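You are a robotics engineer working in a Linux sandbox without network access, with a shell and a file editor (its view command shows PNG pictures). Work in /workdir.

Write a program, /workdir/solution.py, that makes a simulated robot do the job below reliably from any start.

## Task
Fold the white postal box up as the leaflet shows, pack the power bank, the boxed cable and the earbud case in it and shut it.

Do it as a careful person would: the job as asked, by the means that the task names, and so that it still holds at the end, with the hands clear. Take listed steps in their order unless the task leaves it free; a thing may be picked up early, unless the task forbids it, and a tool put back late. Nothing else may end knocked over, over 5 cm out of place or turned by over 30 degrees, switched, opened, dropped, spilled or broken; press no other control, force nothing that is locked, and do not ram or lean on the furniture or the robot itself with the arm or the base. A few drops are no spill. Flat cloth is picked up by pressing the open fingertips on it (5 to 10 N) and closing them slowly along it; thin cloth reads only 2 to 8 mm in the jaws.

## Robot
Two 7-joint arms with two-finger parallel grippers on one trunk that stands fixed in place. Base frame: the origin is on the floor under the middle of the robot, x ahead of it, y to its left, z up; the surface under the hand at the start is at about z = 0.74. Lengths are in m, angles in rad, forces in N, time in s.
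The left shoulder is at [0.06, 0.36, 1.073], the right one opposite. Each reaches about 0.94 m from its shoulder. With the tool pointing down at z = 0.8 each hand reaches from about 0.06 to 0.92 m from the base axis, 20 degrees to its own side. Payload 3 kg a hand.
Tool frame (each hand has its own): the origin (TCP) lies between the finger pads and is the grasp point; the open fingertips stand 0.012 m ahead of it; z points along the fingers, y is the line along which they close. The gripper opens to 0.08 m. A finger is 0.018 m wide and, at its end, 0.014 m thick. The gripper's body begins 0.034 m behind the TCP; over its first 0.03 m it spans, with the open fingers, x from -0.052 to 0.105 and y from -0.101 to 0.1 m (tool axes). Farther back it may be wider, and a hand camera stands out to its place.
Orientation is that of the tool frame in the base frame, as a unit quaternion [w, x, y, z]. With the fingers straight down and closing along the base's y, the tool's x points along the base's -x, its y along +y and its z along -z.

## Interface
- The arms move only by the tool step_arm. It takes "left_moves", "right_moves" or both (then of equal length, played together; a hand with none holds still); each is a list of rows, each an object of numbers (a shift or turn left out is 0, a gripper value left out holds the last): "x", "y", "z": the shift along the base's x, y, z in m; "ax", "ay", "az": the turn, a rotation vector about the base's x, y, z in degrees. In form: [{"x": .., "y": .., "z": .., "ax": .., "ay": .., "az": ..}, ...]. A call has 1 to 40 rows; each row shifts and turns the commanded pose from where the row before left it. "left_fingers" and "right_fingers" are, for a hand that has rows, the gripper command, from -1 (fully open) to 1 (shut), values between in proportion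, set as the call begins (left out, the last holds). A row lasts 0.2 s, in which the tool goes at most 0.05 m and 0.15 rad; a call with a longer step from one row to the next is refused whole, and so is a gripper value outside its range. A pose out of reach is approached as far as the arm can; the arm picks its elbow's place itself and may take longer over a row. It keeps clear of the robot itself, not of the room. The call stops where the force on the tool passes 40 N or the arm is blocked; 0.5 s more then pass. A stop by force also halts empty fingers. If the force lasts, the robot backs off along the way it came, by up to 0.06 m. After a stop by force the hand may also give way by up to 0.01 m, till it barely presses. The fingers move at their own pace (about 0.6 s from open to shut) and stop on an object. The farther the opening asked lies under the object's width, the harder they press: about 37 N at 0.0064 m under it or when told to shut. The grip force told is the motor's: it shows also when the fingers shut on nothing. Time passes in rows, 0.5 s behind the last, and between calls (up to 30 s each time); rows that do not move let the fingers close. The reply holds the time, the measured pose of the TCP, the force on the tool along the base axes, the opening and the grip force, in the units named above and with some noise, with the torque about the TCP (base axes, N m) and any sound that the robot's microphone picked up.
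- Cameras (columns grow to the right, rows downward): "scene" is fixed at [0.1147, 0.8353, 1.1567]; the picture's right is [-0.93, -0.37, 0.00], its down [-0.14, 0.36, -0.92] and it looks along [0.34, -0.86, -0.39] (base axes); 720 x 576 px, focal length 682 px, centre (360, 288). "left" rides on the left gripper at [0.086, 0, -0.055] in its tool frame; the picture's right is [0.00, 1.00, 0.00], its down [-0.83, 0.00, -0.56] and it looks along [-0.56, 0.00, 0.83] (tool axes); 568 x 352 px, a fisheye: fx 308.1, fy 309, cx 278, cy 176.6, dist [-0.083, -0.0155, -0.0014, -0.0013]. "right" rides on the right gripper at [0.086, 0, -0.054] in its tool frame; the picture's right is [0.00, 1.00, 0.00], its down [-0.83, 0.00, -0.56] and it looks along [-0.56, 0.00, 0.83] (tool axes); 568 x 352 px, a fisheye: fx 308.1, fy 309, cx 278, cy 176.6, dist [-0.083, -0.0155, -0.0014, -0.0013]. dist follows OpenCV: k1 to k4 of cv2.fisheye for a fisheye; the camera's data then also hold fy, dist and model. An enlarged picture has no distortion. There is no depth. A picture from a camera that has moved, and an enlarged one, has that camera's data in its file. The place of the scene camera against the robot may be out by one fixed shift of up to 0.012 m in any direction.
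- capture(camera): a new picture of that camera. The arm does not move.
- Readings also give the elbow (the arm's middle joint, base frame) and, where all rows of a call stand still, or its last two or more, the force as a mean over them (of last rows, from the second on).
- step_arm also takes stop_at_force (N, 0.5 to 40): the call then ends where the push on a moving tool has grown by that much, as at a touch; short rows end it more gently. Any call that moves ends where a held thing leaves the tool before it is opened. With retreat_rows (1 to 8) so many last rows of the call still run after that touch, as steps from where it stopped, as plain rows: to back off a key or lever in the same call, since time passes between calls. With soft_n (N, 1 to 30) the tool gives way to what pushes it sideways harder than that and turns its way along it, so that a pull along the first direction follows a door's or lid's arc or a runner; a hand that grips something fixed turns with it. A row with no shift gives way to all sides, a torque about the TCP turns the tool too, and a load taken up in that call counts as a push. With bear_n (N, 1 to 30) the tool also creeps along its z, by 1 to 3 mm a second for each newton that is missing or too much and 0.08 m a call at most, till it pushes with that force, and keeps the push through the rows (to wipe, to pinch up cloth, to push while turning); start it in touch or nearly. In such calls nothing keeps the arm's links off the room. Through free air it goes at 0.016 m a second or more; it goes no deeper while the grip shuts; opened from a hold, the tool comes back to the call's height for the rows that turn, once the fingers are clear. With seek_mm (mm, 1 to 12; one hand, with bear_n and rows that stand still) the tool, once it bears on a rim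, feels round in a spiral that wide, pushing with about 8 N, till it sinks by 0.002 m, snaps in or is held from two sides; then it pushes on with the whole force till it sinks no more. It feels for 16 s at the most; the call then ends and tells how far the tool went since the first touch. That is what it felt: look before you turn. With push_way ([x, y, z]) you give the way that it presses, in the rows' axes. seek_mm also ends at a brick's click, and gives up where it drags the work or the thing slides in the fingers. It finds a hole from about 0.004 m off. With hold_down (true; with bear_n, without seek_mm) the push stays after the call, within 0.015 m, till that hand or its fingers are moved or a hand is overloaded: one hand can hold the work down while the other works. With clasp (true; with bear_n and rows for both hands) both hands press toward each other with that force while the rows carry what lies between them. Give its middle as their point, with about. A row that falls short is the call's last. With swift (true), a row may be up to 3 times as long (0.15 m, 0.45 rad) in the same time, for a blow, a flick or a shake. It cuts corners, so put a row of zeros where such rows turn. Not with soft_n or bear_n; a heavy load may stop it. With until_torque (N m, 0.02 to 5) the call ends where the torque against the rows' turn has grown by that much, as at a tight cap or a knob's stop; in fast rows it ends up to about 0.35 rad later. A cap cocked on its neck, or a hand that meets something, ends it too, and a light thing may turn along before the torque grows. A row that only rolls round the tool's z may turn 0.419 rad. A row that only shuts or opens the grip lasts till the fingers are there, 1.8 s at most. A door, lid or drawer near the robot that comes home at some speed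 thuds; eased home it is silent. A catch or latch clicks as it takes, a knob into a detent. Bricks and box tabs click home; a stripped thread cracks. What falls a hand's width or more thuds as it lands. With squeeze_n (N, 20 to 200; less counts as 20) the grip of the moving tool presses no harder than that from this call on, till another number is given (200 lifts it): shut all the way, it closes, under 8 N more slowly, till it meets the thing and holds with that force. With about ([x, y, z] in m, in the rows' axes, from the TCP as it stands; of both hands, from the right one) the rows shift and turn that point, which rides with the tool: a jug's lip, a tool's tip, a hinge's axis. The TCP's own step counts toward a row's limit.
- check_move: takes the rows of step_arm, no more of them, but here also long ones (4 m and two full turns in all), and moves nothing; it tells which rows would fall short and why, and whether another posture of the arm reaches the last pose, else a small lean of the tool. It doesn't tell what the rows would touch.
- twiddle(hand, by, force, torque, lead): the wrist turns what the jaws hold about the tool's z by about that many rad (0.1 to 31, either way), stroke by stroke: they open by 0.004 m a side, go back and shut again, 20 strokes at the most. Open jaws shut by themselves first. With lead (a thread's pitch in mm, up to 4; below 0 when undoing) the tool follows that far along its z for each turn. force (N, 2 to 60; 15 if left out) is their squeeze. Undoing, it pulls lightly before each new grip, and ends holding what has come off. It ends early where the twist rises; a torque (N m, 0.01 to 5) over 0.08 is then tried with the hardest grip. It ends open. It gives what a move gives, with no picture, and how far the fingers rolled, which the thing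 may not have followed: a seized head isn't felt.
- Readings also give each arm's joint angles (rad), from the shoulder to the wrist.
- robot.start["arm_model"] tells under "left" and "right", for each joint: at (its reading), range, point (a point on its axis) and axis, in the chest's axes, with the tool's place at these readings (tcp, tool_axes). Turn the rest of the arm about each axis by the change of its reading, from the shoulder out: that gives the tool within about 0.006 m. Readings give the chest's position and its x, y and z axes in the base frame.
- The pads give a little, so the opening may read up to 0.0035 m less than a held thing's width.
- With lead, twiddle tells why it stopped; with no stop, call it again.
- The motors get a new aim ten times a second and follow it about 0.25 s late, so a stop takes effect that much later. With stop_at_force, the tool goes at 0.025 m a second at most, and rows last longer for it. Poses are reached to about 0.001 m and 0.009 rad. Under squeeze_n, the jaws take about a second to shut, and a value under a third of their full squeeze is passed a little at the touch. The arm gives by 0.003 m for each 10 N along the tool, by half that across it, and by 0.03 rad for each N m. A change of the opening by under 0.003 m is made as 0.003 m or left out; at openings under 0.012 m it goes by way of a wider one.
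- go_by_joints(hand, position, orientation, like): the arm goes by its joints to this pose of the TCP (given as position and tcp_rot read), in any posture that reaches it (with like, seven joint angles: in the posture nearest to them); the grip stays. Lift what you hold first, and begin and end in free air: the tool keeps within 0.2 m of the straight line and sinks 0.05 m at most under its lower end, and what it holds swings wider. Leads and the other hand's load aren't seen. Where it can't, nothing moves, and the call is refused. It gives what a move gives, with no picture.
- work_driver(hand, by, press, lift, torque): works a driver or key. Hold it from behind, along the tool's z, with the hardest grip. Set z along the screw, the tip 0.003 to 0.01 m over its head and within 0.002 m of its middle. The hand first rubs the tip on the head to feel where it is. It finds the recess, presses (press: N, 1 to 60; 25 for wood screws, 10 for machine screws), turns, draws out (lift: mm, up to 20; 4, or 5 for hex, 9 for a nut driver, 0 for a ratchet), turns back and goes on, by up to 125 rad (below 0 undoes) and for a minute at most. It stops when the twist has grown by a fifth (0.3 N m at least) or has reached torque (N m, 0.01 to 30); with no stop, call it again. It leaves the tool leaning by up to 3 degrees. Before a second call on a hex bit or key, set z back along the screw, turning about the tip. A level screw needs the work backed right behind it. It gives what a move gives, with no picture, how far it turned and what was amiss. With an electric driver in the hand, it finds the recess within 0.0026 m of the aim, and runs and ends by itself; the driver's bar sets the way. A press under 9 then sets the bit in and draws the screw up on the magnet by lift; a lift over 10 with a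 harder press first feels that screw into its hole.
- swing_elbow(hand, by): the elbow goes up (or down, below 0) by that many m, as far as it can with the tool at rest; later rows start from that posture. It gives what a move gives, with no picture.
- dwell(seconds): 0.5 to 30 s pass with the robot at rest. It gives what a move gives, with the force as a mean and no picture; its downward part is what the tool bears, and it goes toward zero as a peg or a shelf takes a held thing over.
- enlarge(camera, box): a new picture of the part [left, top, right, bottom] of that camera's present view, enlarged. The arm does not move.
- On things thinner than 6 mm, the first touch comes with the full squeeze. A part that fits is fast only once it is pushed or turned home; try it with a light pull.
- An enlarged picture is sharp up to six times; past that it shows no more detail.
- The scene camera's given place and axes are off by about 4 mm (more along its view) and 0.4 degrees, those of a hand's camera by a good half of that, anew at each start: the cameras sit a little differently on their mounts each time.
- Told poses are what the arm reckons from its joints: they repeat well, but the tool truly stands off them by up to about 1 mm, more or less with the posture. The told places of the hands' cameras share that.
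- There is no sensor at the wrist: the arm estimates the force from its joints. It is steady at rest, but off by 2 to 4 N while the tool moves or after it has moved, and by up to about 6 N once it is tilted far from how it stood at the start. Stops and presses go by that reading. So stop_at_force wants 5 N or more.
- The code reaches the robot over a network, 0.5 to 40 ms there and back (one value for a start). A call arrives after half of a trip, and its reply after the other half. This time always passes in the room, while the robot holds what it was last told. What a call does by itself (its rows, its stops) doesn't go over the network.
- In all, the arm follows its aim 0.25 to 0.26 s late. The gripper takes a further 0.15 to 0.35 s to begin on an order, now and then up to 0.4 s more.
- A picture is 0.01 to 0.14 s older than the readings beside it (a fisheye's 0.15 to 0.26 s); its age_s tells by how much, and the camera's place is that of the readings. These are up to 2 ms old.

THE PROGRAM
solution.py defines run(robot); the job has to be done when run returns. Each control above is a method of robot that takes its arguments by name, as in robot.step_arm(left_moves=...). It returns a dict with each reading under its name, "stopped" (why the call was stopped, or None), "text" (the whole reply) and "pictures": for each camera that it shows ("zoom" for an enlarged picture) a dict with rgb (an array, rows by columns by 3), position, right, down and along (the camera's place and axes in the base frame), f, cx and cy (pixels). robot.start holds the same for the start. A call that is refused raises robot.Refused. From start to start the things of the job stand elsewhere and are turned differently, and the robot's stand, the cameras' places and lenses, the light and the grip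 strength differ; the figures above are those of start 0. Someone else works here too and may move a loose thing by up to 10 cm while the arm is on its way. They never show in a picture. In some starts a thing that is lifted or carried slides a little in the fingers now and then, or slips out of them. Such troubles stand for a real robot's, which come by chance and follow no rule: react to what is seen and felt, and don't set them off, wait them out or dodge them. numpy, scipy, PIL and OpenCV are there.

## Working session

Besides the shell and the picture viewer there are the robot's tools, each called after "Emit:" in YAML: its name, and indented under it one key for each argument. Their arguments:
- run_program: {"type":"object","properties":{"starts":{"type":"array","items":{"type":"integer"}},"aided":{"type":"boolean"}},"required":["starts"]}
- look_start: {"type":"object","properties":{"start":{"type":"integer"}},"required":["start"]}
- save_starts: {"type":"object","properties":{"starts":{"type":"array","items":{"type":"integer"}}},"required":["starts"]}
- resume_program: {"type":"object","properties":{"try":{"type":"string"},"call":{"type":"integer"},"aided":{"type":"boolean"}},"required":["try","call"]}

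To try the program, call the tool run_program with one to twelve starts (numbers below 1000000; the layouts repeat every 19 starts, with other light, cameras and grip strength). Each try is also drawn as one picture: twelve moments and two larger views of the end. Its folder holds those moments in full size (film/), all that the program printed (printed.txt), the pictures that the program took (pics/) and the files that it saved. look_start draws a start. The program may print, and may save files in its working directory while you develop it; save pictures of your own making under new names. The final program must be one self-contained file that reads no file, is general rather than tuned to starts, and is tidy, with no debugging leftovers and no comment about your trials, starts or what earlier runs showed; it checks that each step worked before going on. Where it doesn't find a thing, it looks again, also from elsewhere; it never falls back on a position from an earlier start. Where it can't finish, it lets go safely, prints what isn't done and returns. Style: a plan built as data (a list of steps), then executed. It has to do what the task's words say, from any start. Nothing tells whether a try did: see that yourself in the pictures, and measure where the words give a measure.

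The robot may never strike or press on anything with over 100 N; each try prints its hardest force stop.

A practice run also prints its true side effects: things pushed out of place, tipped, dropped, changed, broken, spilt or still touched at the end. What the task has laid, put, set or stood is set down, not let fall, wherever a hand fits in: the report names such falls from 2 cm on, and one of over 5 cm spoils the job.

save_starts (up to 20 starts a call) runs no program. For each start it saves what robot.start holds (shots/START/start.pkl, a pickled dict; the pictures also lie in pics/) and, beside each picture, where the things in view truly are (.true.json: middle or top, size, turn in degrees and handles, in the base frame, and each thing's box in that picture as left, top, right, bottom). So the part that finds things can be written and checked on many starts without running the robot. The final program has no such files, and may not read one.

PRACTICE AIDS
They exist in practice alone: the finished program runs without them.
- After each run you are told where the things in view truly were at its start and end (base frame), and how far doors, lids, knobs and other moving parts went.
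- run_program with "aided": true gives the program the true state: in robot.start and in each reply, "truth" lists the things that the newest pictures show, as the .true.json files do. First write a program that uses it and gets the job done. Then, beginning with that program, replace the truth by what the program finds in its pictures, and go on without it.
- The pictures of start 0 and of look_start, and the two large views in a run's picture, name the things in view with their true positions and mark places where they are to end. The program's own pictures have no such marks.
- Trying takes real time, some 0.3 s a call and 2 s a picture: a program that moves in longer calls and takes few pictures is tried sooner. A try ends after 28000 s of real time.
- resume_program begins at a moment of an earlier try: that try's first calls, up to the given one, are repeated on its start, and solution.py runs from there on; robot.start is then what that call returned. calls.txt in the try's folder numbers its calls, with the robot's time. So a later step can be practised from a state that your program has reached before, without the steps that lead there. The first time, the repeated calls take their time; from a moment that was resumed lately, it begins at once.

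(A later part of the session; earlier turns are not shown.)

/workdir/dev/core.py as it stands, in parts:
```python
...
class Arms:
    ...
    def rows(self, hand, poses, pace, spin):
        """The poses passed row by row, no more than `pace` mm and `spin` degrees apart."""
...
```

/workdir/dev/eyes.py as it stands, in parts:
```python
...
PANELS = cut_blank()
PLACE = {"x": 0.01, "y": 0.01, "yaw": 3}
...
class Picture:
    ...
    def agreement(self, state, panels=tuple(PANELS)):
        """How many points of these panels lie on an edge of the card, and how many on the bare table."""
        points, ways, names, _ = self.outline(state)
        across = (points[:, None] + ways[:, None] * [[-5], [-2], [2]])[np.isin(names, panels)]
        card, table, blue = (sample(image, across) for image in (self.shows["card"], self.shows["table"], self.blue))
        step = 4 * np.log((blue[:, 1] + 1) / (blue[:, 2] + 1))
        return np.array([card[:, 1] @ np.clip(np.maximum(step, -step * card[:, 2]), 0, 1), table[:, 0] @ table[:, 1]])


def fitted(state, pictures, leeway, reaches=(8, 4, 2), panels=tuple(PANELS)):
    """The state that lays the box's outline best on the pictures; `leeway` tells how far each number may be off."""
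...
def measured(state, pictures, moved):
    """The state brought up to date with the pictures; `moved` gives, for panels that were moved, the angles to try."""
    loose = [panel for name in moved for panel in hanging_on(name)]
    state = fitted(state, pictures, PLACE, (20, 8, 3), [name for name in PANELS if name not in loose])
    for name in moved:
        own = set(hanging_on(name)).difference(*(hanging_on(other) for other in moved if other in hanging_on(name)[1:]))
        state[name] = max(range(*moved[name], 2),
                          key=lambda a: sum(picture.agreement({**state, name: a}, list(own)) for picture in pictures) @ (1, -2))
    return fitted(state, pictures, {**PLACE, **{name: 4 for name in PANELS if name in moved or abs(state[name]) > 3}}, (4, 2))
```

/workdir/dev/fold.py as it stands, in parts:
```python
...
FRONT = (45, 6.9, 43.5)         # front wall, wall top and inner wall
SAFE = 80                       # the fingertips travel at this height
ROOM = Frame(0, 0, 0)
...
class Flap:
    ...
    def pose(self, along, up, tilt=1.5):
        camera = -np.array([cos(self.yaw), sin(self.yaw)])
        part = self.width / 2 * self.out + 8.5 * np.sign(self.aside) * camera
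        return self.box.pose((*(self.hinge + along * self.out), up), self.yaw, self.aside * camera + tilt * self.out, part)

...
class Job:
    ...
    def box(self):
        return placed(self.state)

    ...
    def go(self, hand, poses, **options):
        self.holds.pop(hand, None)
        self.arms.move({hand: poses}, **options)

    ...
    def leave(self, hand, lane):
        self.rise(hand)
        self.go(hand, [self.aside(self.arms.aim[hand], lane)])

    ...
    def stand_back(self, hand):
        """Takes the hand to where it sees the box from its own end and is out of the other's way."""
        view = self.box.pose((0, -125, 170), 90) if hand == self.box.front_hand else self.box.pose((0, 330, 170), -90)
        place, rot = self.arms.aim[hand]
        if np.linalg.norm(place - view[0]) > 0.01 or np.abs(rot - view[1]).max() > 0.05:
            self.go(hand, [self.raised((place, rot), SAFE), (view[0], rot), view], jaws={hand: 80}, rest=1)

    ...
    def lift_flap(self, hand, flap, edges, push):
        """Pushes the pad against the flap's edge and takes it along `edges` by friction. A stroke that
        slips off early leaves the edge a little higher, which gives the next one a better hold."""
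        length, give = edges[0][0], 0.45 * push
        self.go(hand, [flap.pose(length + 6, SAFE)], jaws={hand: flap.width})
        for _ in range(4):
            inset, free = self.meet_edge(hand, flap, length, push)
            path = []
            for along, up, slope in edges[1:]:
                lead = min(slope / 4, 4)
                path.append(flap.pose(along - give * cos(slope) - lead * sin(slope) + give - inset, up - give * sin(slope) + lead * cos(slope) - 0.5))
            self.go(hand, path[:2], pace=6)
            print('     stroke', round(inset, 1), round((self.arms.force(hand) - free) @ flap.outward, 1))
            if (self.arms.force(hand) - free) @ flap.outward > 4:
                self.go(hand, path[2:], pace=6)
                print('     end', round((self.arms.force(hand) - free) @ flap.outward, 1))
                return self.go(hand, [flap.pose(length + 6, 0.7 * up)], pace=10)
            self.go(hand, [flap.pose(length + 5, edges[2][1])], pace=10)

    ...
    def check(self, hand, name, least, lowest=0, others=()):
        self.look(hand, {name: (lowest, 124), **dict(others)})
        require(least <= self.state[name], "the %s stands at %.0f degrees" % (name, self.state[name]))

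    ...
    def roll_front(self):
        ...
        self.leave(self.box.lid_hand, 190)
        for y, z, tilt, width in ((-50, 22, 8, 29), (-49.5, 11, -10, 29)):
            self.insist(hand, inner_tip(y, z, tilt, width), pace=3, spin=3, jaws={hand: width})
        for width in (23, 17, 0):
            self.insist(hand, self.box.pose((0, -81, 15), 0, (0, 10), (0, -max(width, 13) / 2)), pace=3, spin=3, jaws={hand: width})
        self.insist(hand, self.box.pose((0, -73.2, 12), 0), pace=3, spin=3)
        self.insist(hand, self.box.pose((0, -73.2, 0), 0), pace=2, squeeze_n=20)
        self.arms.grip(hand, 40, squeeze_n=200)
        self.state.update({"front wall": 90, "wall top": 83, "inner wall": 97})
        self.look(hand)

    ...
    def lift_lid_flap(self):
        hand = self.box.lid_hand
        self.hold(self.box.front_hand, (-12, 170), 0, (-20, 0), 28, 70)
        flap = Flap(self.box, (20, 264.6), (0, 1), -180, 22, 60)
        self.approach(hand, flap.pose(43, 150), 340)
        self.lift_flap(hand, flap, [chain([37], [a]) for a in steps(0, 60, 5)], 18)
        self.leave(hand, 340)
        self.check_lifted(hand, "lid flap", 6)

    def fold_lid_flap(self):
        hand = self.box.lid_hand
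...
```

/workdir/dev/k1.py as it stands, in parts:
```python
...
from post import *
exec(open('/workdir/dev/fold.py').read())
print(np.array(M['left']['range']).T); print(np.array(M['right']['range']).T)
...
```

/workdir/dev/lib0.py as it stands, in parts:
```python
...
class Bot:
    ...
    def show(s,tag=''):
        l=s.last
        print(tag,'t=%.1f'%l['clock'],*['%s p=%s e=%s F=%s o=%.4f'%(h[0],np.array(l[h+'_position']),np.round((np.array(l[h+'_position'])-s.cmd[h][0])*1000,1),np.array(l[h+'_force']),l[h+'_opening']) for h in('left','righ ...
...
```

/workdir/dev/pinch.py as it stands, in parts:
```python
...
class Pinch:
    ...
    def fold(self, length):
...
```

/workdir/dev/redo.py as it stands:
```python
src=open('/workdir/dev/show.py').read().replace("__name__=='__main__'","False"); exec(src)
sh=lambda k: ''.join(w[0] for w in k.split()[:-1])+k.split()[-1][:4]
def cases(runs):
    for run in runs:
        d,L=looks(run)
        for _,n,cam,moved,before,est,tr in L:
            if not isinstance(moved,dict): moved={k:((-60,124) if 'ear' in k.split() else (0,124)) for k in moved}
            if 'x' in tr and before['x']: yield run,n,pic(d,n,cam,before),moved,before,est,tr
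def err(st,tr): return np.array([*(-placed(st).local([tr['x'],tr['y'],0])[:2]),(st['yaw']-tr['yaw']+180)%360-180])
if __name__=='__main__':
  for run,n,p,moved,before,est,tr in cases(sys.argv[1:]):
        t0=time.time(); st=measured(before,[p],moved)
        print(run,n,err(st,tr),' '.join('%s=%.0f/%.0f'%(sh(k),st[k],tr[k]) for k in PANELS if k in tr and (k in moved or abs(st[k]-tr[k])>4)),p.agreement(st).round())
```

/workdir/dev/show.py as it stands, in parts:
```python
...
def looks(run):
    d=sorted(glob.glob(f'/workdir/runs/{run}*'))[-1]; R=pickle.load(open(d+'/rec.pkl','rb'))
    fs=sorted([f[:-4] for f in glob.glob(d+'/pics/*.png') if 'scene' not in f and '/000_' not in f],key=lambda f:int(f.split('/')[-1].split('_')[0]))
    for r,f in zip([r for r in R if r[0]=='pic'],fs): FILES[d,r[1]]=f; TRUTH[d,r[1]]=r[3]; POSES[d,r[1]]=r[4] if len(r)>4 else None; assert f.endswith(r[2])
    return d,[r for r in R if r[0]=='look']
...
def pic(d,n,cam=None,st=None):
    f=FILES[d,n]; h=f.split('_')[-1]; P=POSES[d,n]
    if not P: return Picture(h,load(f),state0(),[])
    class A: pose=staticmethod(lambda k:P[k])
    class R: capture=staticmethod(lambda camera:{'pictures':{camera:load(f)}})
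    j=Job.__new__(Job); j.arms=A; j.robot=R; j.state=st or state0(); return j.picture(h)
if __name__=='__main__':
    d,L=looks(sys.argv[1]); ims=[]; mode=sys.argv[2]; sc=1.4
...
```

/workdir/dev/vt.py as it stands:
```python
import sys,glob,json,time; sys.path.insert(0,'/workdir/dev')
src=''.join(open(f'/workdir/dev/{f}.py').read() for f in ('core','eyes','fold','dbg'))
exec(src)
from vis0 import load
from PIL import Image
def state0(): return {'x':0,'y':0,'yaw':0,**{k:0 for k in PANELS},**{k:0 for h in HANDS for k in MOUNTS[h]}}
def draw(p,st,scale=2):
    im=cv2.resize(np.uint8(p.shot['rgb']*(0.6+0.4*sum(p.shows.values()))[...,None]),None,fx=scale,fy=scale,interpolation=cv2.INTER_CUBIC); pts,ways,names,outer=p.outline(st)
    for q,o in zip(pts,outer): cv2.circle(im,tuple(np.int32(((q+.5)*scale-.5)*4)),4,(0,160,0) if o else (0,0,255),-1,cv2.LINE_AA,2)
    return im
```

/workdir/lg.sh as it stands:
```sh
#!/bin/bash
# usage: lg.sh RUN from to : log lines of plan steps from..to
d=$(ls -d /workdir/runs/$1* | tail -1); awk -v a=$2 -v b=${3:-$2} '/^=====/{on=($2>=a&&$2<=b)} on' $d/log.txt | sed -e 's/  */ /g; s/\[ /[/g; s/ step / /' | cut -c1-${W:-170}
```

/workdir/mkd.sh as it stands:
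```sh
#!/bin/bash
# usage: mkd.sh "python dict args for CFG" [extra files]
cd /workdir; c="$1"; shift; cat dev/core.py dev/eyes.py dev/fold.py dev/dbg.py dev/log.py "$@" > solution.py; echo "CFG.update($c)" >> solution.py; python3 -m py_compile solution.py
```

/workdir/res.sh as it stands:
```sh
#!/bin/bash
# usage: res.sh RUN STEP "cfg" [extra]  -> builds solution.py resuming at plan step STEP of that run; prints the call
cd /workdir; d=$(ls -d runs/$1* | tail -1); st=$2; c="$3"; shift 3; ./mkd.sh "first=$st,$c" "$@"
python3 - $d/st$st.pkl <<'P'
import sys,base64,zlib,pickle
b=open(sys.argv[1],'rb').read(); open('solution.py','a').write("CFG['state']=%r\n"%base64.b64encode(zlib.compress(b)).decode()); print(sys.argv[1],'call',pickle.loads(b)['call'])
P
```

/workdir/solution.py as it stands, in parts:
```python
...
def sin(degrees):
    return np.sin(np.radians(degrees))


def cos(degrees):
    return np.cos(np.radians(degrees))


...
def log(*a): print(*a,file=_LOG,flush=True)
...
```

```bash
cd /workdir && python3 - <<'P'
p='/workdir/dev/eyes.py'; s=open(p).read()
s=s.replace('''    return fitted(state, pictures, {**PLACE, **{name: 4 for name in PANELS if name in moved or abs(state[name]) > 3}}, (4, 2))''','''    return fitted(state, pictures, {**PLACE, **dict.fromkeys(moved, 4)}, (4, 2))''')
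open(p,'w').write(s)
p='/workdir/dev/fold.py'; s=open(p).read()
s=s.replace('''        self.state.update({"front wall": 90, "wall top": 83, "inner wall": 97})
''','''        self.state.update(LOCKED)
''')
s=s.replace('''SAFE = 80 ''','''LOCKED = {"front wall": 89.5, "wall top": 82, "inner wall": 97, "far side": 90, "near side": 90, "far front ear": 90, "near front ear": 90}
SAFE = 80 ''')
open(p,'w').write(s)
P
./res.sh 076 12 "truth=False,last=25"; cat >> solution.py <<'E'
_h=Job.fold_ear
def _fe(j,*a): j.state.update(LOCKED); return _h(j,*a)
_fe.__name__='fold_ear'; Job.fold_ear=_fe
E
```

```text
runs/076_start7/st12.pkl call 276
```

Emit:
resume_program:
  try: "076_start7"
  call: 276
  aided: true

```text
start 7: the program ran to its end; ended at 918 s after 302 calls; force stops 1, the hardest at 45 N; side effects: post box flap is still touched; picture: runs/077_start7/film.png
truly, at the start (base frame, m): white postal box middle [0.511, 0.1, 0.741], turned 178.0 degrees; power bank middle [0.564, 0.424, 0.75], turned -126.0 degrees; white postal box inside top [0.511, 0.098, 0.743], turned 178.0 degrees; boxed cable middle [0.449, -0.3, 0.75], turned -57.0 degrees; earbud case middle [0.679, -0.266, 0.75], turned -43.0 degrees; white postal box lid flap middle [0.501, -0.183, 0.741], turned to 0.0 degrees (shut 90.0, open 0.0); white postal box left lid wing middle [0.618, -0.101, 0.741], turned to 0.0 degrees (shut 90.0, open 0.0); white postal box inner wall middle [0.516, 0.25, 0.741], turned to 0.0 degrees (shut 90.0, open 0.0); white postal box lid middle [0.504, -0.094, 0.741], turned to 0.0 degrees (shut 90.0, open 0.0); white postal box wall top middle [0.516, 0.225, 0.741], turned to -0.0 degrees (shut 90.0, open 0.0); white postal box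 front wall middle [0.515, 0.199, 0.741], turned to -0.0 degrees (shut 90.0, open 0.0); white postal box left front ear middle [0.639, 0.197, 0.741], turned to -0.0 degrees (shut 90.0, open 0.0); white postal box right front ear middle [0.391, 0.206, 0.741], turned to -0.0 degrees (shut 90.0, open 0.0); white postal box right lid wing middle [0.39, -0.092, 0.741], turned to 0.0 degrees (shut 90.0, open 0.0); white postal box left back ear middle [0.631, -0.003, 0.741], turned to 0.0 degrees (shut 90.0, open 0.0); white postal box back wall middle [0.507, 0.0, 0.741], turned to -0.0 degrees (shut 90.0, open 0.0)
truly, at the end (base frame, m): white postal box middle [0.503, 0.059, 0.741], turned 180.0 degrees; power bank middle [0.451, 0.062, 0.753], turned -90.0 degrees; white postal box inside top [0.503, 0.058, 0.743], turned 180.0 degrees; boxed cable middle [0.555, 0.059, 0.753], turned -90.0 degrees; earbud case middle [0.503, 0.092, 0.753], turned 89.0 degrees; white postal box lid flap middle [0.503, 0.066, 0.91], turned to -0.6 degrees (shut 90.0, open 0.0); white postal box lid middle [0.503, 0.011, 0.84], turned to 59.7 degrees (shut 90.0, open 0.0); white postal box left lid wing middle [0.6, 0.026, 0.831], turned to 91.2 degrees (shut 90.0, open 0.0); white postal box right lid wing middle [0.407, 0.027, 0.831], turned to 92.7 degrees (shut 90.0, open 0.0); white postal box wall top middle [0.504, 0.133, 0.787], turned to 81.5 degrees (shut 90.0, open 0.0); white postal box back wall middle [0.503, -0.026, 0.763], turned to 68.7 degrees (shut 90.0, open 0.0); white postal box front wall middle [0.504, 0.136, 0.764], turned to 89.4 degrees (shut 90.0, open 0.0); white postal box inner wall middle [0.504, 0.129, 0.765], turned to 97.5 degrees (shut 90.0, open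 0.0); white postal box left back ear middle [0.579, -0.015, 0.764], turned to 87.8 degrees (shut 90.0, open 0.0); white postal box right back ear middle [0.427, -0.014, 0.764], turned to 89.5 degrees (shut 90.0, open 0.0); white postal box left side middle [0.605, 0.059, 0.764], turned to 89.0 degrees (shut 90.0, open 0.0)
truly, parts that move: white postal box lid flap turns from 90 (shut) to 0 (open) degrees: 0 at the start, -53.1 to 126.3 on the way, -0.6 at the end; white postal box left lid wing turns from 90 (shut) to 0 (open) degrees: 0 at the start, 0 to 156.8 on the way, 91.2 at the end; white postal box inner wall turns from 90 (shut) to 0 (open) degrees: 0 at the start, 0 to 111.1 on the way, 97.5 at the end; white postal box lid turns from 90 (shut) to 0 (open) degrees: 0 at the start, -0.3 to 88.1 on the way, 59.7 at the end; white postal box wall top turns from 90 (shut) to 0 (open) degrees: -0 at the start, -0 to 98.2 on the way, 81.5 at the end; white postal box front wall turns from 90 (shut) to 0 (open) degrees: -0 at the start, -0 to 91.2 on the way, 89.4 at the end; white postal box left front ear turns from 90 (shut) to 0 (open) degrees: -0 at the start, -0 to 105.4 on the way, 89.6 at the end; white postal box right front ear turns from 90 (shut) to 0 (open) degrees: -0 at the start, -0 to 105.4 on the way, 89.6 at the end
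12 fold the far back ear in call 276 t=420
     look 281 [ 0.3  2.8 -0.2] 
     look 289 [ 0.8  2.3 -0.1] fbear=86/90
13 fold the near back ear in call 290 t=449
     look 297 [ 0.8  2.5 -0.1]  nbear=90/?
14 change hands call 298 t=474
15 lift the far wing call 305 t=484
     stroke 7.2 13.9
     end 11.9
     look 328 [-0.3  1.  -0.1] fwing=26/27
     height 16.4
16 fold the far wing up call 329 t=511
     look 339 [ 0.6  1.2 -0.1] fwing=93/94
17 lift the near wing call 340 t=539
     stroke 7.0 11.7
     end 12.5
     look 355 [-0.2  1.   0.1] nwing=25/25
     height 15.9
18 fold the near wing up call 356 t=558
     look 366 [0.6 1.1 0. ] nwing=112/94
19 change hands call 367 t=584
20 lift the lid's flap call 374 t=594
     look 381 [0.4 1.1 0. ] nwing=112/94
     stroke 7.7 11.0
     end 0.9
     look 400 [-0.9  0.7  0.3] lflap=-0/0 nwing=112/94
     height 0.2
  the lid flap is lifted by only 0 mm
     stroke 9.4 10.6
     end -0.3
     look 422 [-0.6  0.7  0.2] lflap=4/5 nwing=112/94
     height 2.9
  the lid flap is lifted by only 3 mm
     stroke 9.9 12.6
     end 9.1
     look 442 [-0.7  0.9  0.2] lflap=29/31 nwing=112/94
     height 18.4
21 fold the lid's flap up call 443 t=680
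     look 452 [-0.8 -4.1  0.3] lflap=143/63 nwing=112/94
22 pack the earbud case call 453 t=699
  the earbud case isn't in the jaws
23 pack the power bank call 484 t=751
24 pack the boxed cable call 502 t=781
25 shut the lid call 520 t=811
     look 528 [ 1.3  1.4 -0.2] lflap=143/63 nwing=112/94
     look 532 [ 0.7 -3.9  0. ] lflap=143/63
  the arm stopped: stopped in row 9 (right hand): the force on the tool passed its limit at 45 N (the readings are from after the stop); the commanded pose is now the measured one
     look 553 [ 2.   1.8 -0.4] lid=0/31 lflap=143/51 nwing=112/93
     look 557 [ 1.3  1.8 -0.3] bwall=-0/42 lid=0/31 lflap=143/51
     look 577 [ 2.1  2.2 -0.2] bwall=88/69 lid=92/60 lflap=86/-1 nwing=112/93
END call 578 t=918
```

```bash
cd /workdir && ./lg.sh 077 22 22 | cut -c1-130; ./lg.sh 077 25 25 | head -32| cut -c1-130; python3 dev/show.py 077 e 366 452 528 532
```

```text
===== 22 pack the earbud case
454 t701 *W [-11.4 174.9 170.6] F[0 -2 -2] o70 j6 0.8 1.0
455 t704 *W [2.3 -267.3 169.8] F[0 1 -2] o70 j6 0.1 1.0
456 t706 *L [-3.1 393. 170.5] F[-1 -2 1] o80 j6 0.1 1.0
457 t709 go_b *L [-1. 391. 169.9] F[-1 -1 -1] o80 j6 0.1 1.3
458 t710 *L [-0.6 423.7 169.9] F[-1 -1 -1] o80 j6 0.1 1.3
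459 t712 *L [199.1 425. 150.4] F[1 -2 -2] o80 j6 0.1 1.4
 ITEM earbud case [1.5 -1.3] 2 doubt 3.2
461 t714 *L [199.4 426.1 60.6] F[1 -1 -2] o80 j6 0.1 1.3
 ITEM earbud case [36.8 42.6] 0 doubt 2.2
463 t715 *L [195.7 430.5 35.8] F[1 -2 0] o66 j6 0.1 1.2
464 t716 *L [195.7 429.8 6.3] F[0 -1 -1] o66 j6 0.1 1.2
465 t721 *L [195.7 429.9 6.1] F[0 -1 -1] o0 j6 0.1 1.2
466 t722 dwel j6 0.1 1.2
467 t723 *W [2.5 -268. 170.6] F[-1 0 -1] o70 j6 0.1 1.2
468 t724 *L [195.5 430.8 170.6] F[1 -1 0] o0 j6 0.1 1.4
469 t726 *L [-1. 392.8 170.2] F[-1 -2 0] o0 j6 0.1 1.3
470 t727 go_b *L [-0.9 392.5 170.7] F[0 -2 0] o0 j6 0.1 1.3
471 t728 *L [-1.4 429. 169.3] F[0 -1 -2] o80 j6 0.1 1.3
472 t730 *L [195.4 428.6 149.6] F[0 -2 -1] o80 j6 0.1 1.4
 ITEM earbud case [1.1 -2.4] 0 doubt 2.2
474 t732 *L [159.7 473.7 59.3] F[-1 -2 -2] o80 j6 0.1 1.2
 ITEM earbud case [-0.6 -1.3] 0 doubt 2.2
476 t733 *L [158.5 473. 34.5] F[1 -3 -2] o66 j6 0.1 1.2
477 t734 *L [158.4 473. 5.6] F[1 -1 -2] o66 j6 0.1 1.2
478 t737 *L [158.4 472.9 5.4] F[1 -1 -2] o44 j6 0.1 1.2
479 t738 dwel j6 0.1 1.2
480 t746 *L [-0.6 -29. 64.1] F[-1 -2 -2] o44 j6 0.1 1.3
481 t746 *L [-0.6 -28.8 35.8] F[0 -1 -2] o44 j6 0.1 1.3
482 t749 *L [0.2 -29. 8.4] F[1 -4 0] o44 stopped in row 7 (right hand): the force on the tool changed by as much as was asked; the
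483 t750 *L [0.3 -29. 8.4] F[1 -4 0] o50 j6 0.1 1.2
484 t751 *L [-0.3 -28.3 80.1] F[0 0 -2] o50 j6 0.1 1.3
===== 25 shut the lid
521 t813 *W [-1.2 -268. 169.8] F[0 1 -2] o53 j6 1.3 1.3
522 t813 *L [50.1 21.2 80. ] F[1 -3 -1] o51 j6 1.3 1.3
523 t814 *L [50.5 20.9 170.4] F[1 -3 0] o51 j6 1.3 1.4
524 t817 *L [-0.5 329.6 170.8] F[0 -2 -1] o80 j6 1.3 1.4
525 t818 go_b *L [0.5 329.8 170.2] F[0 -1 0] o80 j6 1.3 0.8
526 t820 *W [-1. -125.8 170.1] F[-1 0 -3] o80 j6 1.2 0.8
527 t821 go_b *W [-0. -125.1 169.8] F[1 0 -1] o80 j6 0.9 0.8
 LOOK (528, 'left') [1.3 1.4 -0.2] lflap=143/63 nwing=112/94 | x 0.5036 y 0.0559 yaw 179.48
530 t824 *W [-0.1 -78. 55.8] F[0 -1 -2] o80 j6 0.3 0.8
531 t825 *W [-0.3 -77. 48.2] F[-4 -3 20] o80 j6 0.3 0.8
 LOOK (532, 'right') [0.7 -3.9 0. ] lflap=143/63 | x 0.5032 y 0.0614 yaw 179.71
534 t826 W [0.5 -71.6 48.2] F[-4 -3 20] o80 *L [-0.6 329.9 170.3] F[0 -2 -2] o80 j6 0.3 0.8
535 t829 go_b W [0.5 -71.7 48.2] F[-4 -2 19] o80 *L [-0.5 330.2 170.1] F[0 -3 -1] o80 j6 0.3 1.2
536 t830 W [0.5 -71.5 48.2] F[-5 -3 21] o80 *L [0.4 254.1 12.8] F[0 -3 -2] o80 j6 0.3 1.0
537 t833 W [0.9 -72.9 48.1] F[-5 -6 19] o80 *L [0.6 228.5 3.8] F[-1 13 1] o80 j6 0.3 1.0
538 t835 W [1.2 -73.2 48.5] F[-4 -9 20] o80 *L [1.1 222.8 49.9] F[0 14 2] o80 j6 0.3 0.9
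539 t838 W [1.2 -73.2 48.5] F[-4 -8 20] o80 *L [0. 185.3 115.7] F[2 0 -1] o80 j6 0.3 0.7
540 t842 W [1.3 -73.2 48.5] F[-4 -7 20] o80 *L [-0.3 97.1 182.8] F[-1 -1 0] o80 j6 0.3 0.8
541 t846 W [1.3 -73.1 48.5] F[-4 -7 20] o80 *L [-1.3 -2.9 186.3] F[1 -3 1] o80 j6 0.3 0.7
542 t849 W [1.3 -73. 48.4] F[-4 -8 19] o80 *L [-0.8 -45.7 158.2] F[3 -1 4] o80 j6 0.3 0.5
543 t852 W [1.4 -73. 48.5] F[-2 -8 19] o80 *L [-1.1 50.7 87.6] F[2 0 28] o78 j6 0.3 0.4
544 t855 *L [-0.6 47.8 74.4] F[2 1 4] o80 stopped in row 9 (right hand): the force on the tool passed its limit at 45 N (the readi
545 t856 *W [1.3 -74.2 82.6] F[-1 -1 -4] o80 j6 0.3 0.5
546 t856 *L [-0.2 48.5 81.1] F[0 -1 -2] o77 j6 0.3 0.5
547 t858 *L [-0.5 48.4 171.6] F[0 -2 -1] o77 j6 0.3 0.6
548 t860 *L [0.6 323.2 171.5] F[0 -2 -1] o80 j6 0.3 0.9
549 t864 go_b *L [0.1 329.8 169.6] F[1 -1 -3] o80 j6 0.3 0.9
550 t865 *W [1.2 -74.5 173.3] F[-1 0 -2] o80 j6 0.5 0.9
551 t866 *W [-0.1 -116.7 173.3] F[-1 -1 -2] o80 j6 0.6 0.9
552 t868 go_b *W [0.1 -125. 170.6] F[-1 0 -2] o80 j6 0.8 0.9
 LOOK (553, 'left') [2. 1.8 -0.4] lid=0/31 lflap=143/51 nwing=112/93 | x 0.5047 y 0.0568 yaw 179.37
```

View /workdir/pics/t.png

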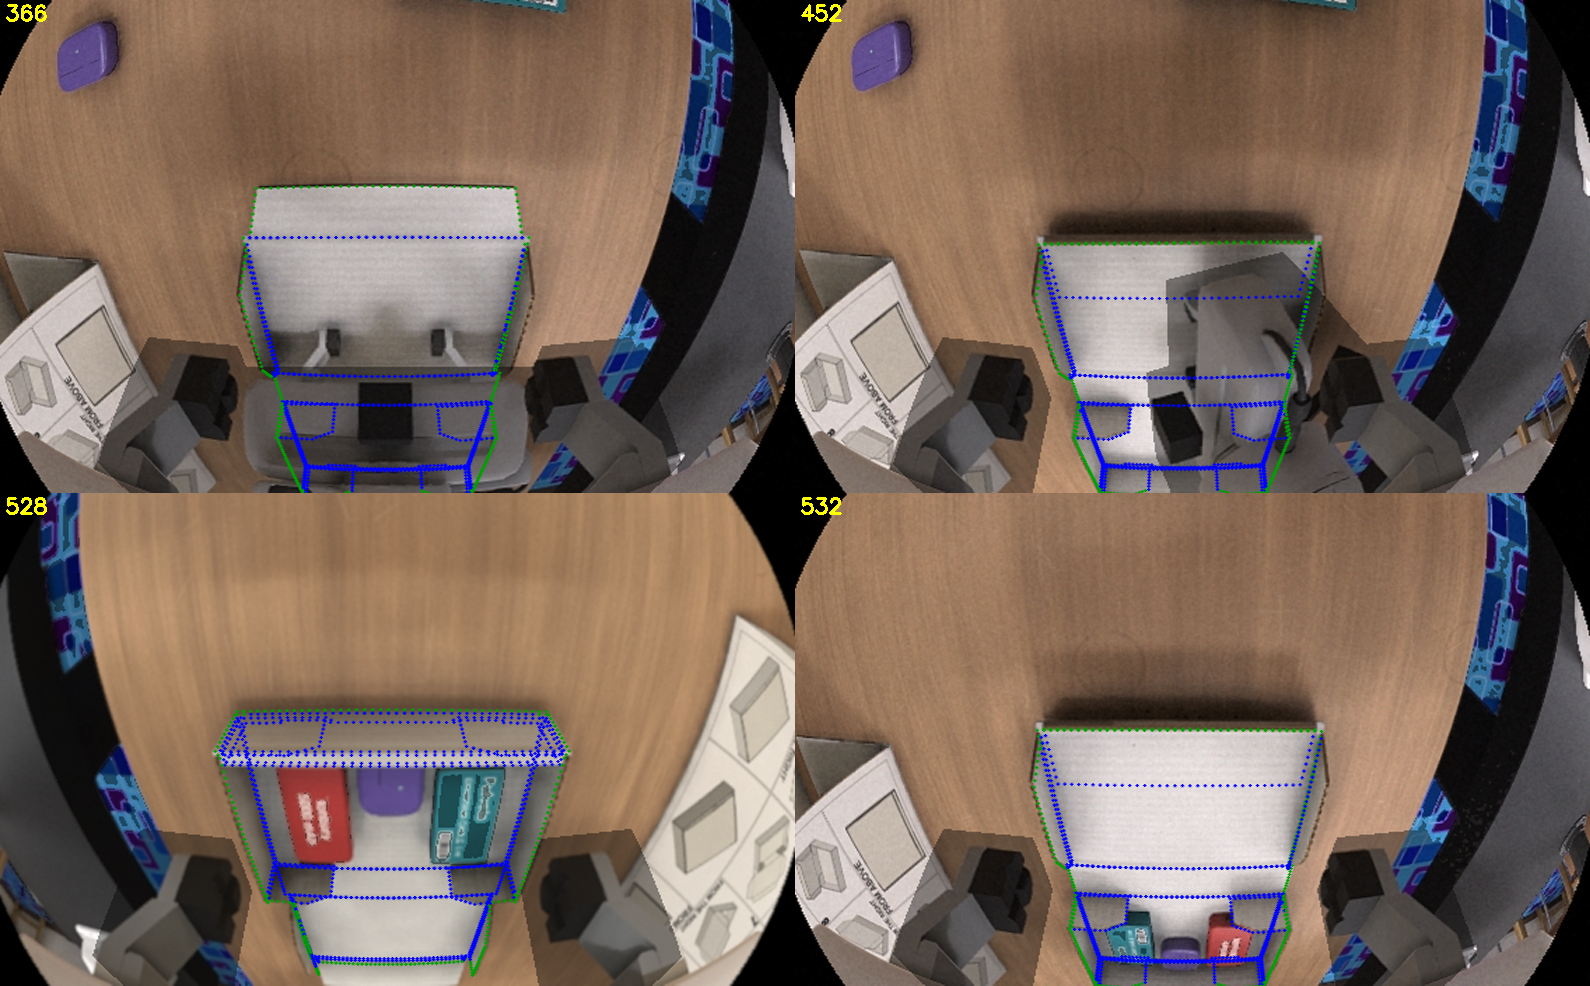

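```bash
cd /workdir && cat > dev/zoom.py <<'E'
src=open('/workdir/dev/show.py').read().replace("__name__=='__main__'","False"); exec(src)
run=sys.argv[1]; d,L=looks(run); rows=[]
for a in sys.argv[2:]:
    n,x0,y0,x1,y1=map(int,a.split(',')); r=[l for l in L if l[1]==n][0]; p=pic(d,n,None,r[4]); k=780/(x1-x0)
    im=p.shot['rgb']; cl=np.uint8(p.shows['card'][...,None]*[255,255,255]+p.shows['table'][...,None]*[150,90,30])
    rows.append(np.hstack([cv2.resize(i[y0:y1,x0:x1],(780,int(k*(y1-y0))),interpolation=cv2.INTER_NEAREST) for i in (im,cl)]))
Image.fromarray(np.vstack(rows)).save('/workdir/pics/t.png')
E
python3 dev/zoom.py 077 532,160,145,400,280
```

```text
(no output)
```

View /workdir/pics/t.png

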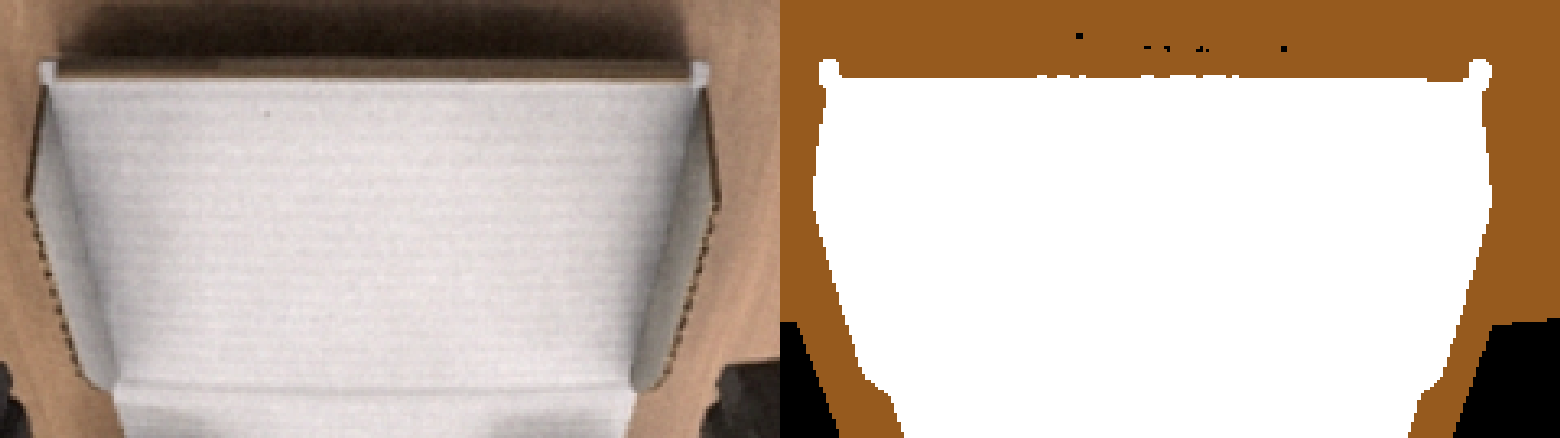

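```bash
cd /workdir && for a in "073 3" "073 4" "075 9" "077 15" "077 17" "077 20"; do ./lg.sh $a | grep -v LOOK | tail -6 | head -2 | cut -c1-120; done; ./lg.sh 077 20 | sed -n 9,27p | cut -c1-110
```

```text
96 t122 *W [106.3 -24. 6.1] F[13 0 0] o80 L [-0.3 28.7 5.9] F[-3 -1 29] o80 j6 0.5 0.3
97 t125 *W [78.2 -23.9 39.3] F[0 -1 -3] o80 L [-1.3 28.5 5.7] F[-4 0 28] o80 j6 0.5 0.3
113 t143 *W [-102.7 -23.8 5.3] F[-14 -5 4] o80 L [1.5 29.7 5.6] F[1 -2 28] o80 j6 -0.1 0.3
114 t146 *W [-82.1 -23.4 41.1] F[-14 -5 11] o80 L [3.1 30.4 5.7] F[4 0 27] o80 j6 0.1 0.3
226 t336 *W [25.3 -140.8 5.5] F[0 -11 3] o61 L [0.7 43.8 3.4] F[0 2 27] o80 j6 0.6 0.6
227 t337 *W [25.4 -140.7 5.4] F[-1 -11 3] o61 L [0.7 43.9 3.4] F[0 3 27] o80 j6 0.6 0.6
322 t502 W [-0.8 180.2 6.1] F[-4 -2 27] o70 *L [90.8 219.3 11.6] F[13 -3 -3] o80 j6 0.4 0.8
323 t504 W [-0.9 180.3 6.1] F[-4 -2 27] o70 *L [73.2 219.4 36.2] F[11 -3 7] o80 j6 0.4 0.8
349 t549 W [3.7 178.6 6.2] F[2 -2 26] o70 *L [-89.8 217.4 9.7] F[-12 2 -2] o80 j6 0.4 0.7
350 t552 W [4.4 178.2 6.2] F[3 -1 25] o70 *L [-73.2 217.1 34.8] F[-12 1 10] o80 j6 0.4 0.7
436 t669 W [-9.8 172. 6.7] F[-2 -6 27] o70 *L [10.3 269.1 10. ] F[2 12 -3] o61 j6 0.6 1.4
437 t672 W [-9.7 171.5 6.7] F[-3 -6 27] o70 *L [11.4 249.7 32.4] F[4 9 4] o60 j6 0.6 1.4
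383 t606 W [-10.3 171.4 6.7] F[-2 0 27] o70 *L [11.3 339.2 154.5] F[0 -1 0] o80 j6 0.6 1.6
384 t607 W [-10.3 171.4 6.7] F[-1 1 26] o70 *L [11.8 277.6 84.4] F[2 -1 -1] o60 j6 0.6 1.5
385 t608 W [-10.2 171.4 6.7] F[-2 -1 27] o70 *L [11.3 276.5 12.4] F[1 -3 -2] o60 j6 0.6 1.4
386 t610 W [-10.2 171.4 6.7] F[-2 0 27] o70 *L [11.3 275.8 4.9] F[-2 0 6] o59 j6 0.6 1.4
387 t610 W [-10.2 171.4 6.7] F[-2 -1 27] o70 *L [11.3 275.9 5.1] F[-1 -1 2] o60 j6 0.6 1.4
388 t611 W [-10.2 171.4 6.7] F[-2 0 26] o70 *L [11.7 271.5 5.3] F[1 2 5] o59 j6 0.6 1.4
389 t612 W [-10.2 171.4 6.7] F[-2 0 27] o70 *L [11.6 271.5 5.3] F[1 2 5] o59 j6 0.6 1.4
390 t613 W [-10.2 171.4 6.7] F[-2 0 26] o70 *L [11.7 271.5 5.1] F[-1 3 8] o59 j6 0.6 1.4
391 t614 W [-10.2 171.4 6.6] F[-2 -1 27] o70 *L [11.7 271.5 5.2] F[0 3 6] o59 j6 0.6 1.4
392 t614 W [-10.2 171.4 6.7] F[-2 -1 27] o70 *L [11.8 270.4 5.3] F[0 9 6] o60 j6 0.6 1.4
393 t615 W [-10.1 171. 6.6] F[-2 -2 27] o70 *L [12.2 269.5 5.3] F[0 15 5] o60 j6 0.6 1.4
394 t616 W [-10.2 171. 6.6] F[-2 -2 27] o70 *L [12.1 268.5 10.3] F[4 8 -3] o61 j6 0.6 1.4
395 t619 W [-10. 170.9 6.8] F[-3 -2 26] o70 *L [11.9 246. 31.2] F[4 -2 -1] o60 j6 0.6 1.4
396 t620 W [-10. 170.9 6.8] F[-3 -3 27] o70 *L [11. 278.1 27.4] F[3 0 -1] o60 j6 0.6 1.4
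397 t621 W [-10.1 170.9 6.7] F[-3 -3 27] o70 *L [11.1 278.1 81.5] F[1 -1 -2] o60 j6 0.6 1.5
398 t622 W [-10.1 170.9 6.7] F[-3 -6 28] o70 *L [10.8 339.5 81.7] F[1 -1 -2] o60 j6 0.6 1.5
399 t626 W [-10.1 170.9 6.7] F[-3 -4 27] o70 *L [-1.2 329.6 170.3] F[1 -1 0] o80 j6 0.6 1.1
 LOOK (400, 'right') [-0.9 0.7 0.3] lflap=-0/0 nwing=112/94 | x 0.5024 y 0.0557 yaw 179.58
402 t630 W [-9.5 171.9 6.7] F[-2 -3 27] o70 *L [10.5 340.5 154.3] F[2 -2 0] o80 j6 0.6 1.6
```

```bash
cd /workdir && python3 - <<'P'
p='/workdir/dev/eyes.py'; s=open(p).read()
s=s.replace('''        step = 4 * np.log((blue[:, 1] + 1) / (blue[:, 2] + 1))
        return np.array([card[:, 1] @ np.clip(np.maximum(step, -step * card[:, 2]), 0, 1), table[:, 0] @ table[:, 1]])''','''        step = np.clip(4 * np.abs(np.log((blue[:, 1] + 1) / (blue[:, 2] + 1))), 0, 1)
        return np.array([card[:, 1] @ (0.6 * table[:, 2] + 0.4 * step), table[:, 0] @ table[:, 1]])''')
open(p,'w').write(s)
p='/workdir/dev/fold.py'; s=open(p).read()
s=s.replace('''up - give * sin(slope) + lead * cos(slope) - 0.5))''','''up - give * sin(slope) + lead * cos(slope) - 0.5, min(1.5 + 1.5 * slope, 14)))''')
s=s.replace('''return self.go(hand, [flap.pose(length + 6, 0.7 * up)], pace=10)''','''return self.go(hand, [flap.pose(length + 6, 0.7 * up, 14)], pace=10)''')
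s=s.replace('''        view = self.box.pose((0, -125, 170), 90) if hand == self.box.front_hand else self.box.pose((0, 330, 170), -90)
''','''        if hand == self.box.front_hand:
            view = self.box.pose((0, -125, 170), 90)
        else:
            view = self.box.pose((0, 330, 170), -90) if self.state["lid flap"] < 45 else self.box.pose((0, 220, 190), -90, (0, -15))
''')
s=s.replace('''        self.leave(hand, 340)
        self.check(hand, "lid flap", 55)''','''        self.leave(hand, 340)
        self.stand_back(self.box.front_hand)
        self.state["lid flap"] = 65
        self.check(hand, "lid flap", 55)''')
open(p,'w').write(s)
P
python3 dev/redo.py 075 076 077 | grep = | cut -c1-120; ./res.sh 077 20 "truth=False,last=25"; echo "
_l=Job.lift_lid_flap
def lift_lid_flap(j): j.state['near wing']=94; return _l(j)
Job.lift_lid_flap=lift_lid_flap" >> solution.py
```

```text
075 216 [-0.1  1.8 -0.1] wtop=8/5 [194.   0.]
075 232 [ 0.6  1.9 -0.1] wtop=20/14 iwall=0/4 [197.   0.]
075 240 [ 0.1  2.8 -0.2] fwall=35/36 wtop=19/14 iwall=0/5 [211.   4.]
075 249 [-0.4  2.  -0.2] iwall=0/5 [256.   4.]
075 270 [ -0.9 -20.4  -1.1] fwall=37/52 wtop=15/57 iwall=0/17 [ 77. 373.]
075 291 [ -0.6 -22.7   0.3] fwall=37/52 wtop=15/57 iwall=0/17 [ 56. 390.]
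075 312 [ -1.1 -22.9   0.4] fwall=37/52 wtop=15/57 iwall=0/17 [ 50. 390.]
076 248 [ 0.   2.1 -0.2] iwall=0/5 [253.   5.]
076 281 [ 0.4  3.1 -0.2] fbear=-25/-30 [414.  22.]
076 289 [ 0.8  2.6 -0.1] fwall=84/89 fbear=94/91 [413.   5.]
076 297 [-0.2  2.8 -0.1] fwall=85/89 fbear=96/93 [414.   5.]
076 305 [ 1.   2.6 -0. ] fwall=85/89 fbear=96/93 [427.   6.]
076 313 [ 0.9  2.2 -0. ] fbear=96/93 [422.   5.]
077 281 [ 0.3  2.8 -0.2] fbear=-25/-30 [434.  20.]
077 289 [ 0.8  2.3 -0.1] fbear=92/90 [442.   4.]
077 328 [-0.3  1.  -0.1] fwing=26/27 [119.   0.]
077 339 [ 0.6  1.2 -0.1] fwing=93/94 [120.   0.]
077 355 [-0.2  1.   0.1] nwing=25/25 [116.   0.]
077 366 [0.7 1.1 0. ] nwing=94/94 [128.   1.]
077 381 [0.4 1.1 0. ] nwing=112/94 [241.   1.]
077 400 [-0.9  0.7  0.3] lflap=-0/0 nwing=112/94 [244.   5.]
077 422 [-0.6  0.7  0.2] lflap=4/5 nwing=112/94 [247.   5.]
077 442 [-0.7  0.9  0.2] lflap=29/31 nwing=112/94 [242.   4.]
077 452 [-0.8 -4.1  0.3] lflap=150/63 nwing=112/94 [240.   2.]
077 528 [ 1.3  1.4 -0.2] lflap=143/63 nwing=112/94 [462.  13.]
077 532 [ 0.7 -3.9  0. ] lflap=143/63 [350.   7.]
077 553 [ 2.   1.8 -0.4] lid=0/31 lflap=143/51 nwing=112/93 [329.   3.]
077 557 [ 1.3  1.8 -0.3] bwall=-0/42 lid=0/31 lflap=143/51 [   1. 1001.]
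077 577 [ 2.1  2.2 -0.2] bwall=88/69 lid=92/60 lflap=86/-1 nwing=112/93 [363.   1.]
runs/077_start7/st20.pkl call 374
```

Emit:
resume_program:
  try: "077_start7"
  call: 374
  aided: true

```text
start 7: the program ran to its end; ended at 897 s after 212 calls; force stops 0; side effects: post box flap is still touched; picture: runs/078_start7/film.png
truly, at the start (base frame, m): white postal box middle [0.511, 0.1, 0.741], turned 178.0 degrees; power bank middle [0.564, 0.424, 0.75], turned -126.0 degrees; white postal box inside top [0.511, 0.098, 0.743], turned 178.0 degrees; boxed cable middle [0.449, -0.3, 0.75], turned -57.0 degrees; earbud case middle [0.679, -0.266, 0.75], turned -43.0 degrees; white postal box lid flap middle [0.501, -0.183, 0.741], turned to 0.0 degrees (shut 90.0, open 0.0); white postal box left lid wing middle [0.618, -0.101, 0.741], turned to 0.0 degrees (shut 90.0, open 0.0); white postal box inner wall middle [0.516, 0.25, 0.741], turned to 0.0 degrees (shut 90.0, open 0.0); white postal box lid middle [0.504, -0.094, 0.741], turned to 0.0 degrees (shut 90.0, open 0.0); white postal box wall top middle [0.516, 0.225, 0.741], turned to -0.0 degrees (shut 90.0, open 0.0); white postal box front wall middle [0.515, 0.199, 0.741], turned to -0.0 degrees (shut 90.0, open 0.0); white postal box left front ear middle [0.639, 0.197, 0.741], turned to -0.0 degrees (shut 90.0, open 0.0); white postal box right front ear middle [0.391, 0.206, 0.741], turned to -0.0 degrees (shut 90.0, open 0.0); white postal box right lid wing middle [0.39, -0.092, 0.741], turned to 0.0 degrees (shut 90.0, open 0.0); white postal box left back ear middle [0.631, -0.003, 0.741], turned to 0.0 degrees (shut 90.0, open 0.0); white postal box back wall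 middle [0.507, 0.0, 0.741], turned to -0.0 degrees (shut 90.0, open 0.0)
truly, at the end (base frame, m): white postal box middle [0.504, 0.057, 0.741], turned 180.0 degrees; power bank middle [0.454, 0.055, 0.753], turned -90.0 degrees; white postal box inside top [0.504, 0.056, 0.743], turned 180.0 degrees; boxed cable middle [0.556, 0.053, 0.753], turned -90.0 degrees; earbud case middle [0.504, 0.083, 0.753], turned 90.0 degrees; white postal box lid flap middle [0.504, 0.065, 0.91], turned to -0.3 degrees (shut 90.0, open 0.0); white postal box lid middle [0.504, 0.009, 0.84], turned to 59.7 degrees (shut 90.0, open 0.0); white postal box right lid wing middle [0.408, 0.025, 0.831], turned to 93.8 degrees (shut 90.0, open 0.0); white postal box left lid wing middle [0.6, 0.024, 0.831], turned to 92.9 degrees (shut 90.0, open 0.0); white postal box wall top middle [0.504, 0.131, 0.787], turned to 81.5 degrees (shut 90.0, open 0.0); white postal box back wall middle [0.504, -0.027, 0.763], turned to 68.7 degrees (shut 90.0, open 0.0); white postal box front wall middle [0.504, 0.134, 0.764], turned to 89.4 degrees (shut 90.0, open 0.0); white postal box inner wall middle [0.504, 0.127, 0.765], turned to 97.4 degrees (shut 90.0, open 0.0); white postal box right back ear middle [0.428, -0.016, 0.764], turned to 88.8 degrees (shut 90.0, open 0.0); white postal box left back ear middle [0.58, -0.017, 0.764], turned to 88.1 degrees (shut 90.0, open 0.0); white postal box right side middle [0.402, 0.058, 0.764], turned to 89.5 degrees (shut 90.0, open 0.0)
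truly, parts that move: white postal box lid flap turns from 90 (shut) to 0 (open) degrees: 0 at the start, -50.6 to 119.9 on the way, -0.3 at the end; white postal box left lid wing turns from 90 (shut) to 0 (open) degrees: 0 at the start, 0 to 156.8 on the way, 92.9 at the end; white postal box inner wall turns from 90 (shut) to 0 (open) degrees: 0 at the start, 0 to 97.7 on the way, 97.4 at the end; white postal box lid turns from 90 (shut) to 0 (open) degrees: 0 at the start, 0 to 88 on the way, 59.7 at the end; white postal box wall top turns from 90 (shut) to 0 (open) degrees: -0 at the start, -0 to 81.5 on the way, 81.5 at the end; white postal box front wall turns from 90 (shut) to 0 (open) degrees: -0 at the start, -0 to 90.6 on the way, 89.4 at the end; white postal box left front ear turns from 90 (shut) to 0 (open) degrees: -0 at the start, -0 to 90.9 on the way, 89.6 at the end; white postal box right front ear turns from 90 (shut) to 0 (open) degrees: -0 at the start, -0 to 89.6 on the way, 89.6 at the end
20 lift the lid's flap call 374 t=594
     stroke 8.9 -0.7
     stroke 11.4 -1.9
     stroke 11.5 -1.5
     stroke 1.5 -2.0
     look 436 [-1.1  1.2  0.2] lflap=-1/0
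     height 0.2
  the lid flap is lifted by only 0 mm
     stroke 11.3 -0.2
     stroke 12.0 16.1
     end 0.9
     look 466 [0.1 0.4 0.2] lflap=7/9
     height 4.9
  the lid flap is lifted by only 5 mm
     stroke 12.0 11.7
     end 4.4
     look 485 [ 1.9  1.  -0.1] lflap=31/32
     height 19.5
21 fold the lid's flap up call 486 t=719
     look 496 [0.  1.3 0. ] lflap=59/59
22 pack the earbud case call 497 t=744
23 pack the power bank call 516 t=776
24 pack the boxed cable call 534 t=806
25 shut the lid call 552 t=834
     look 585 [ 1.2  2.2 -0.1] bwall=88/69 lid=92/60 lflap=86/-0
END call 586 t=897
```

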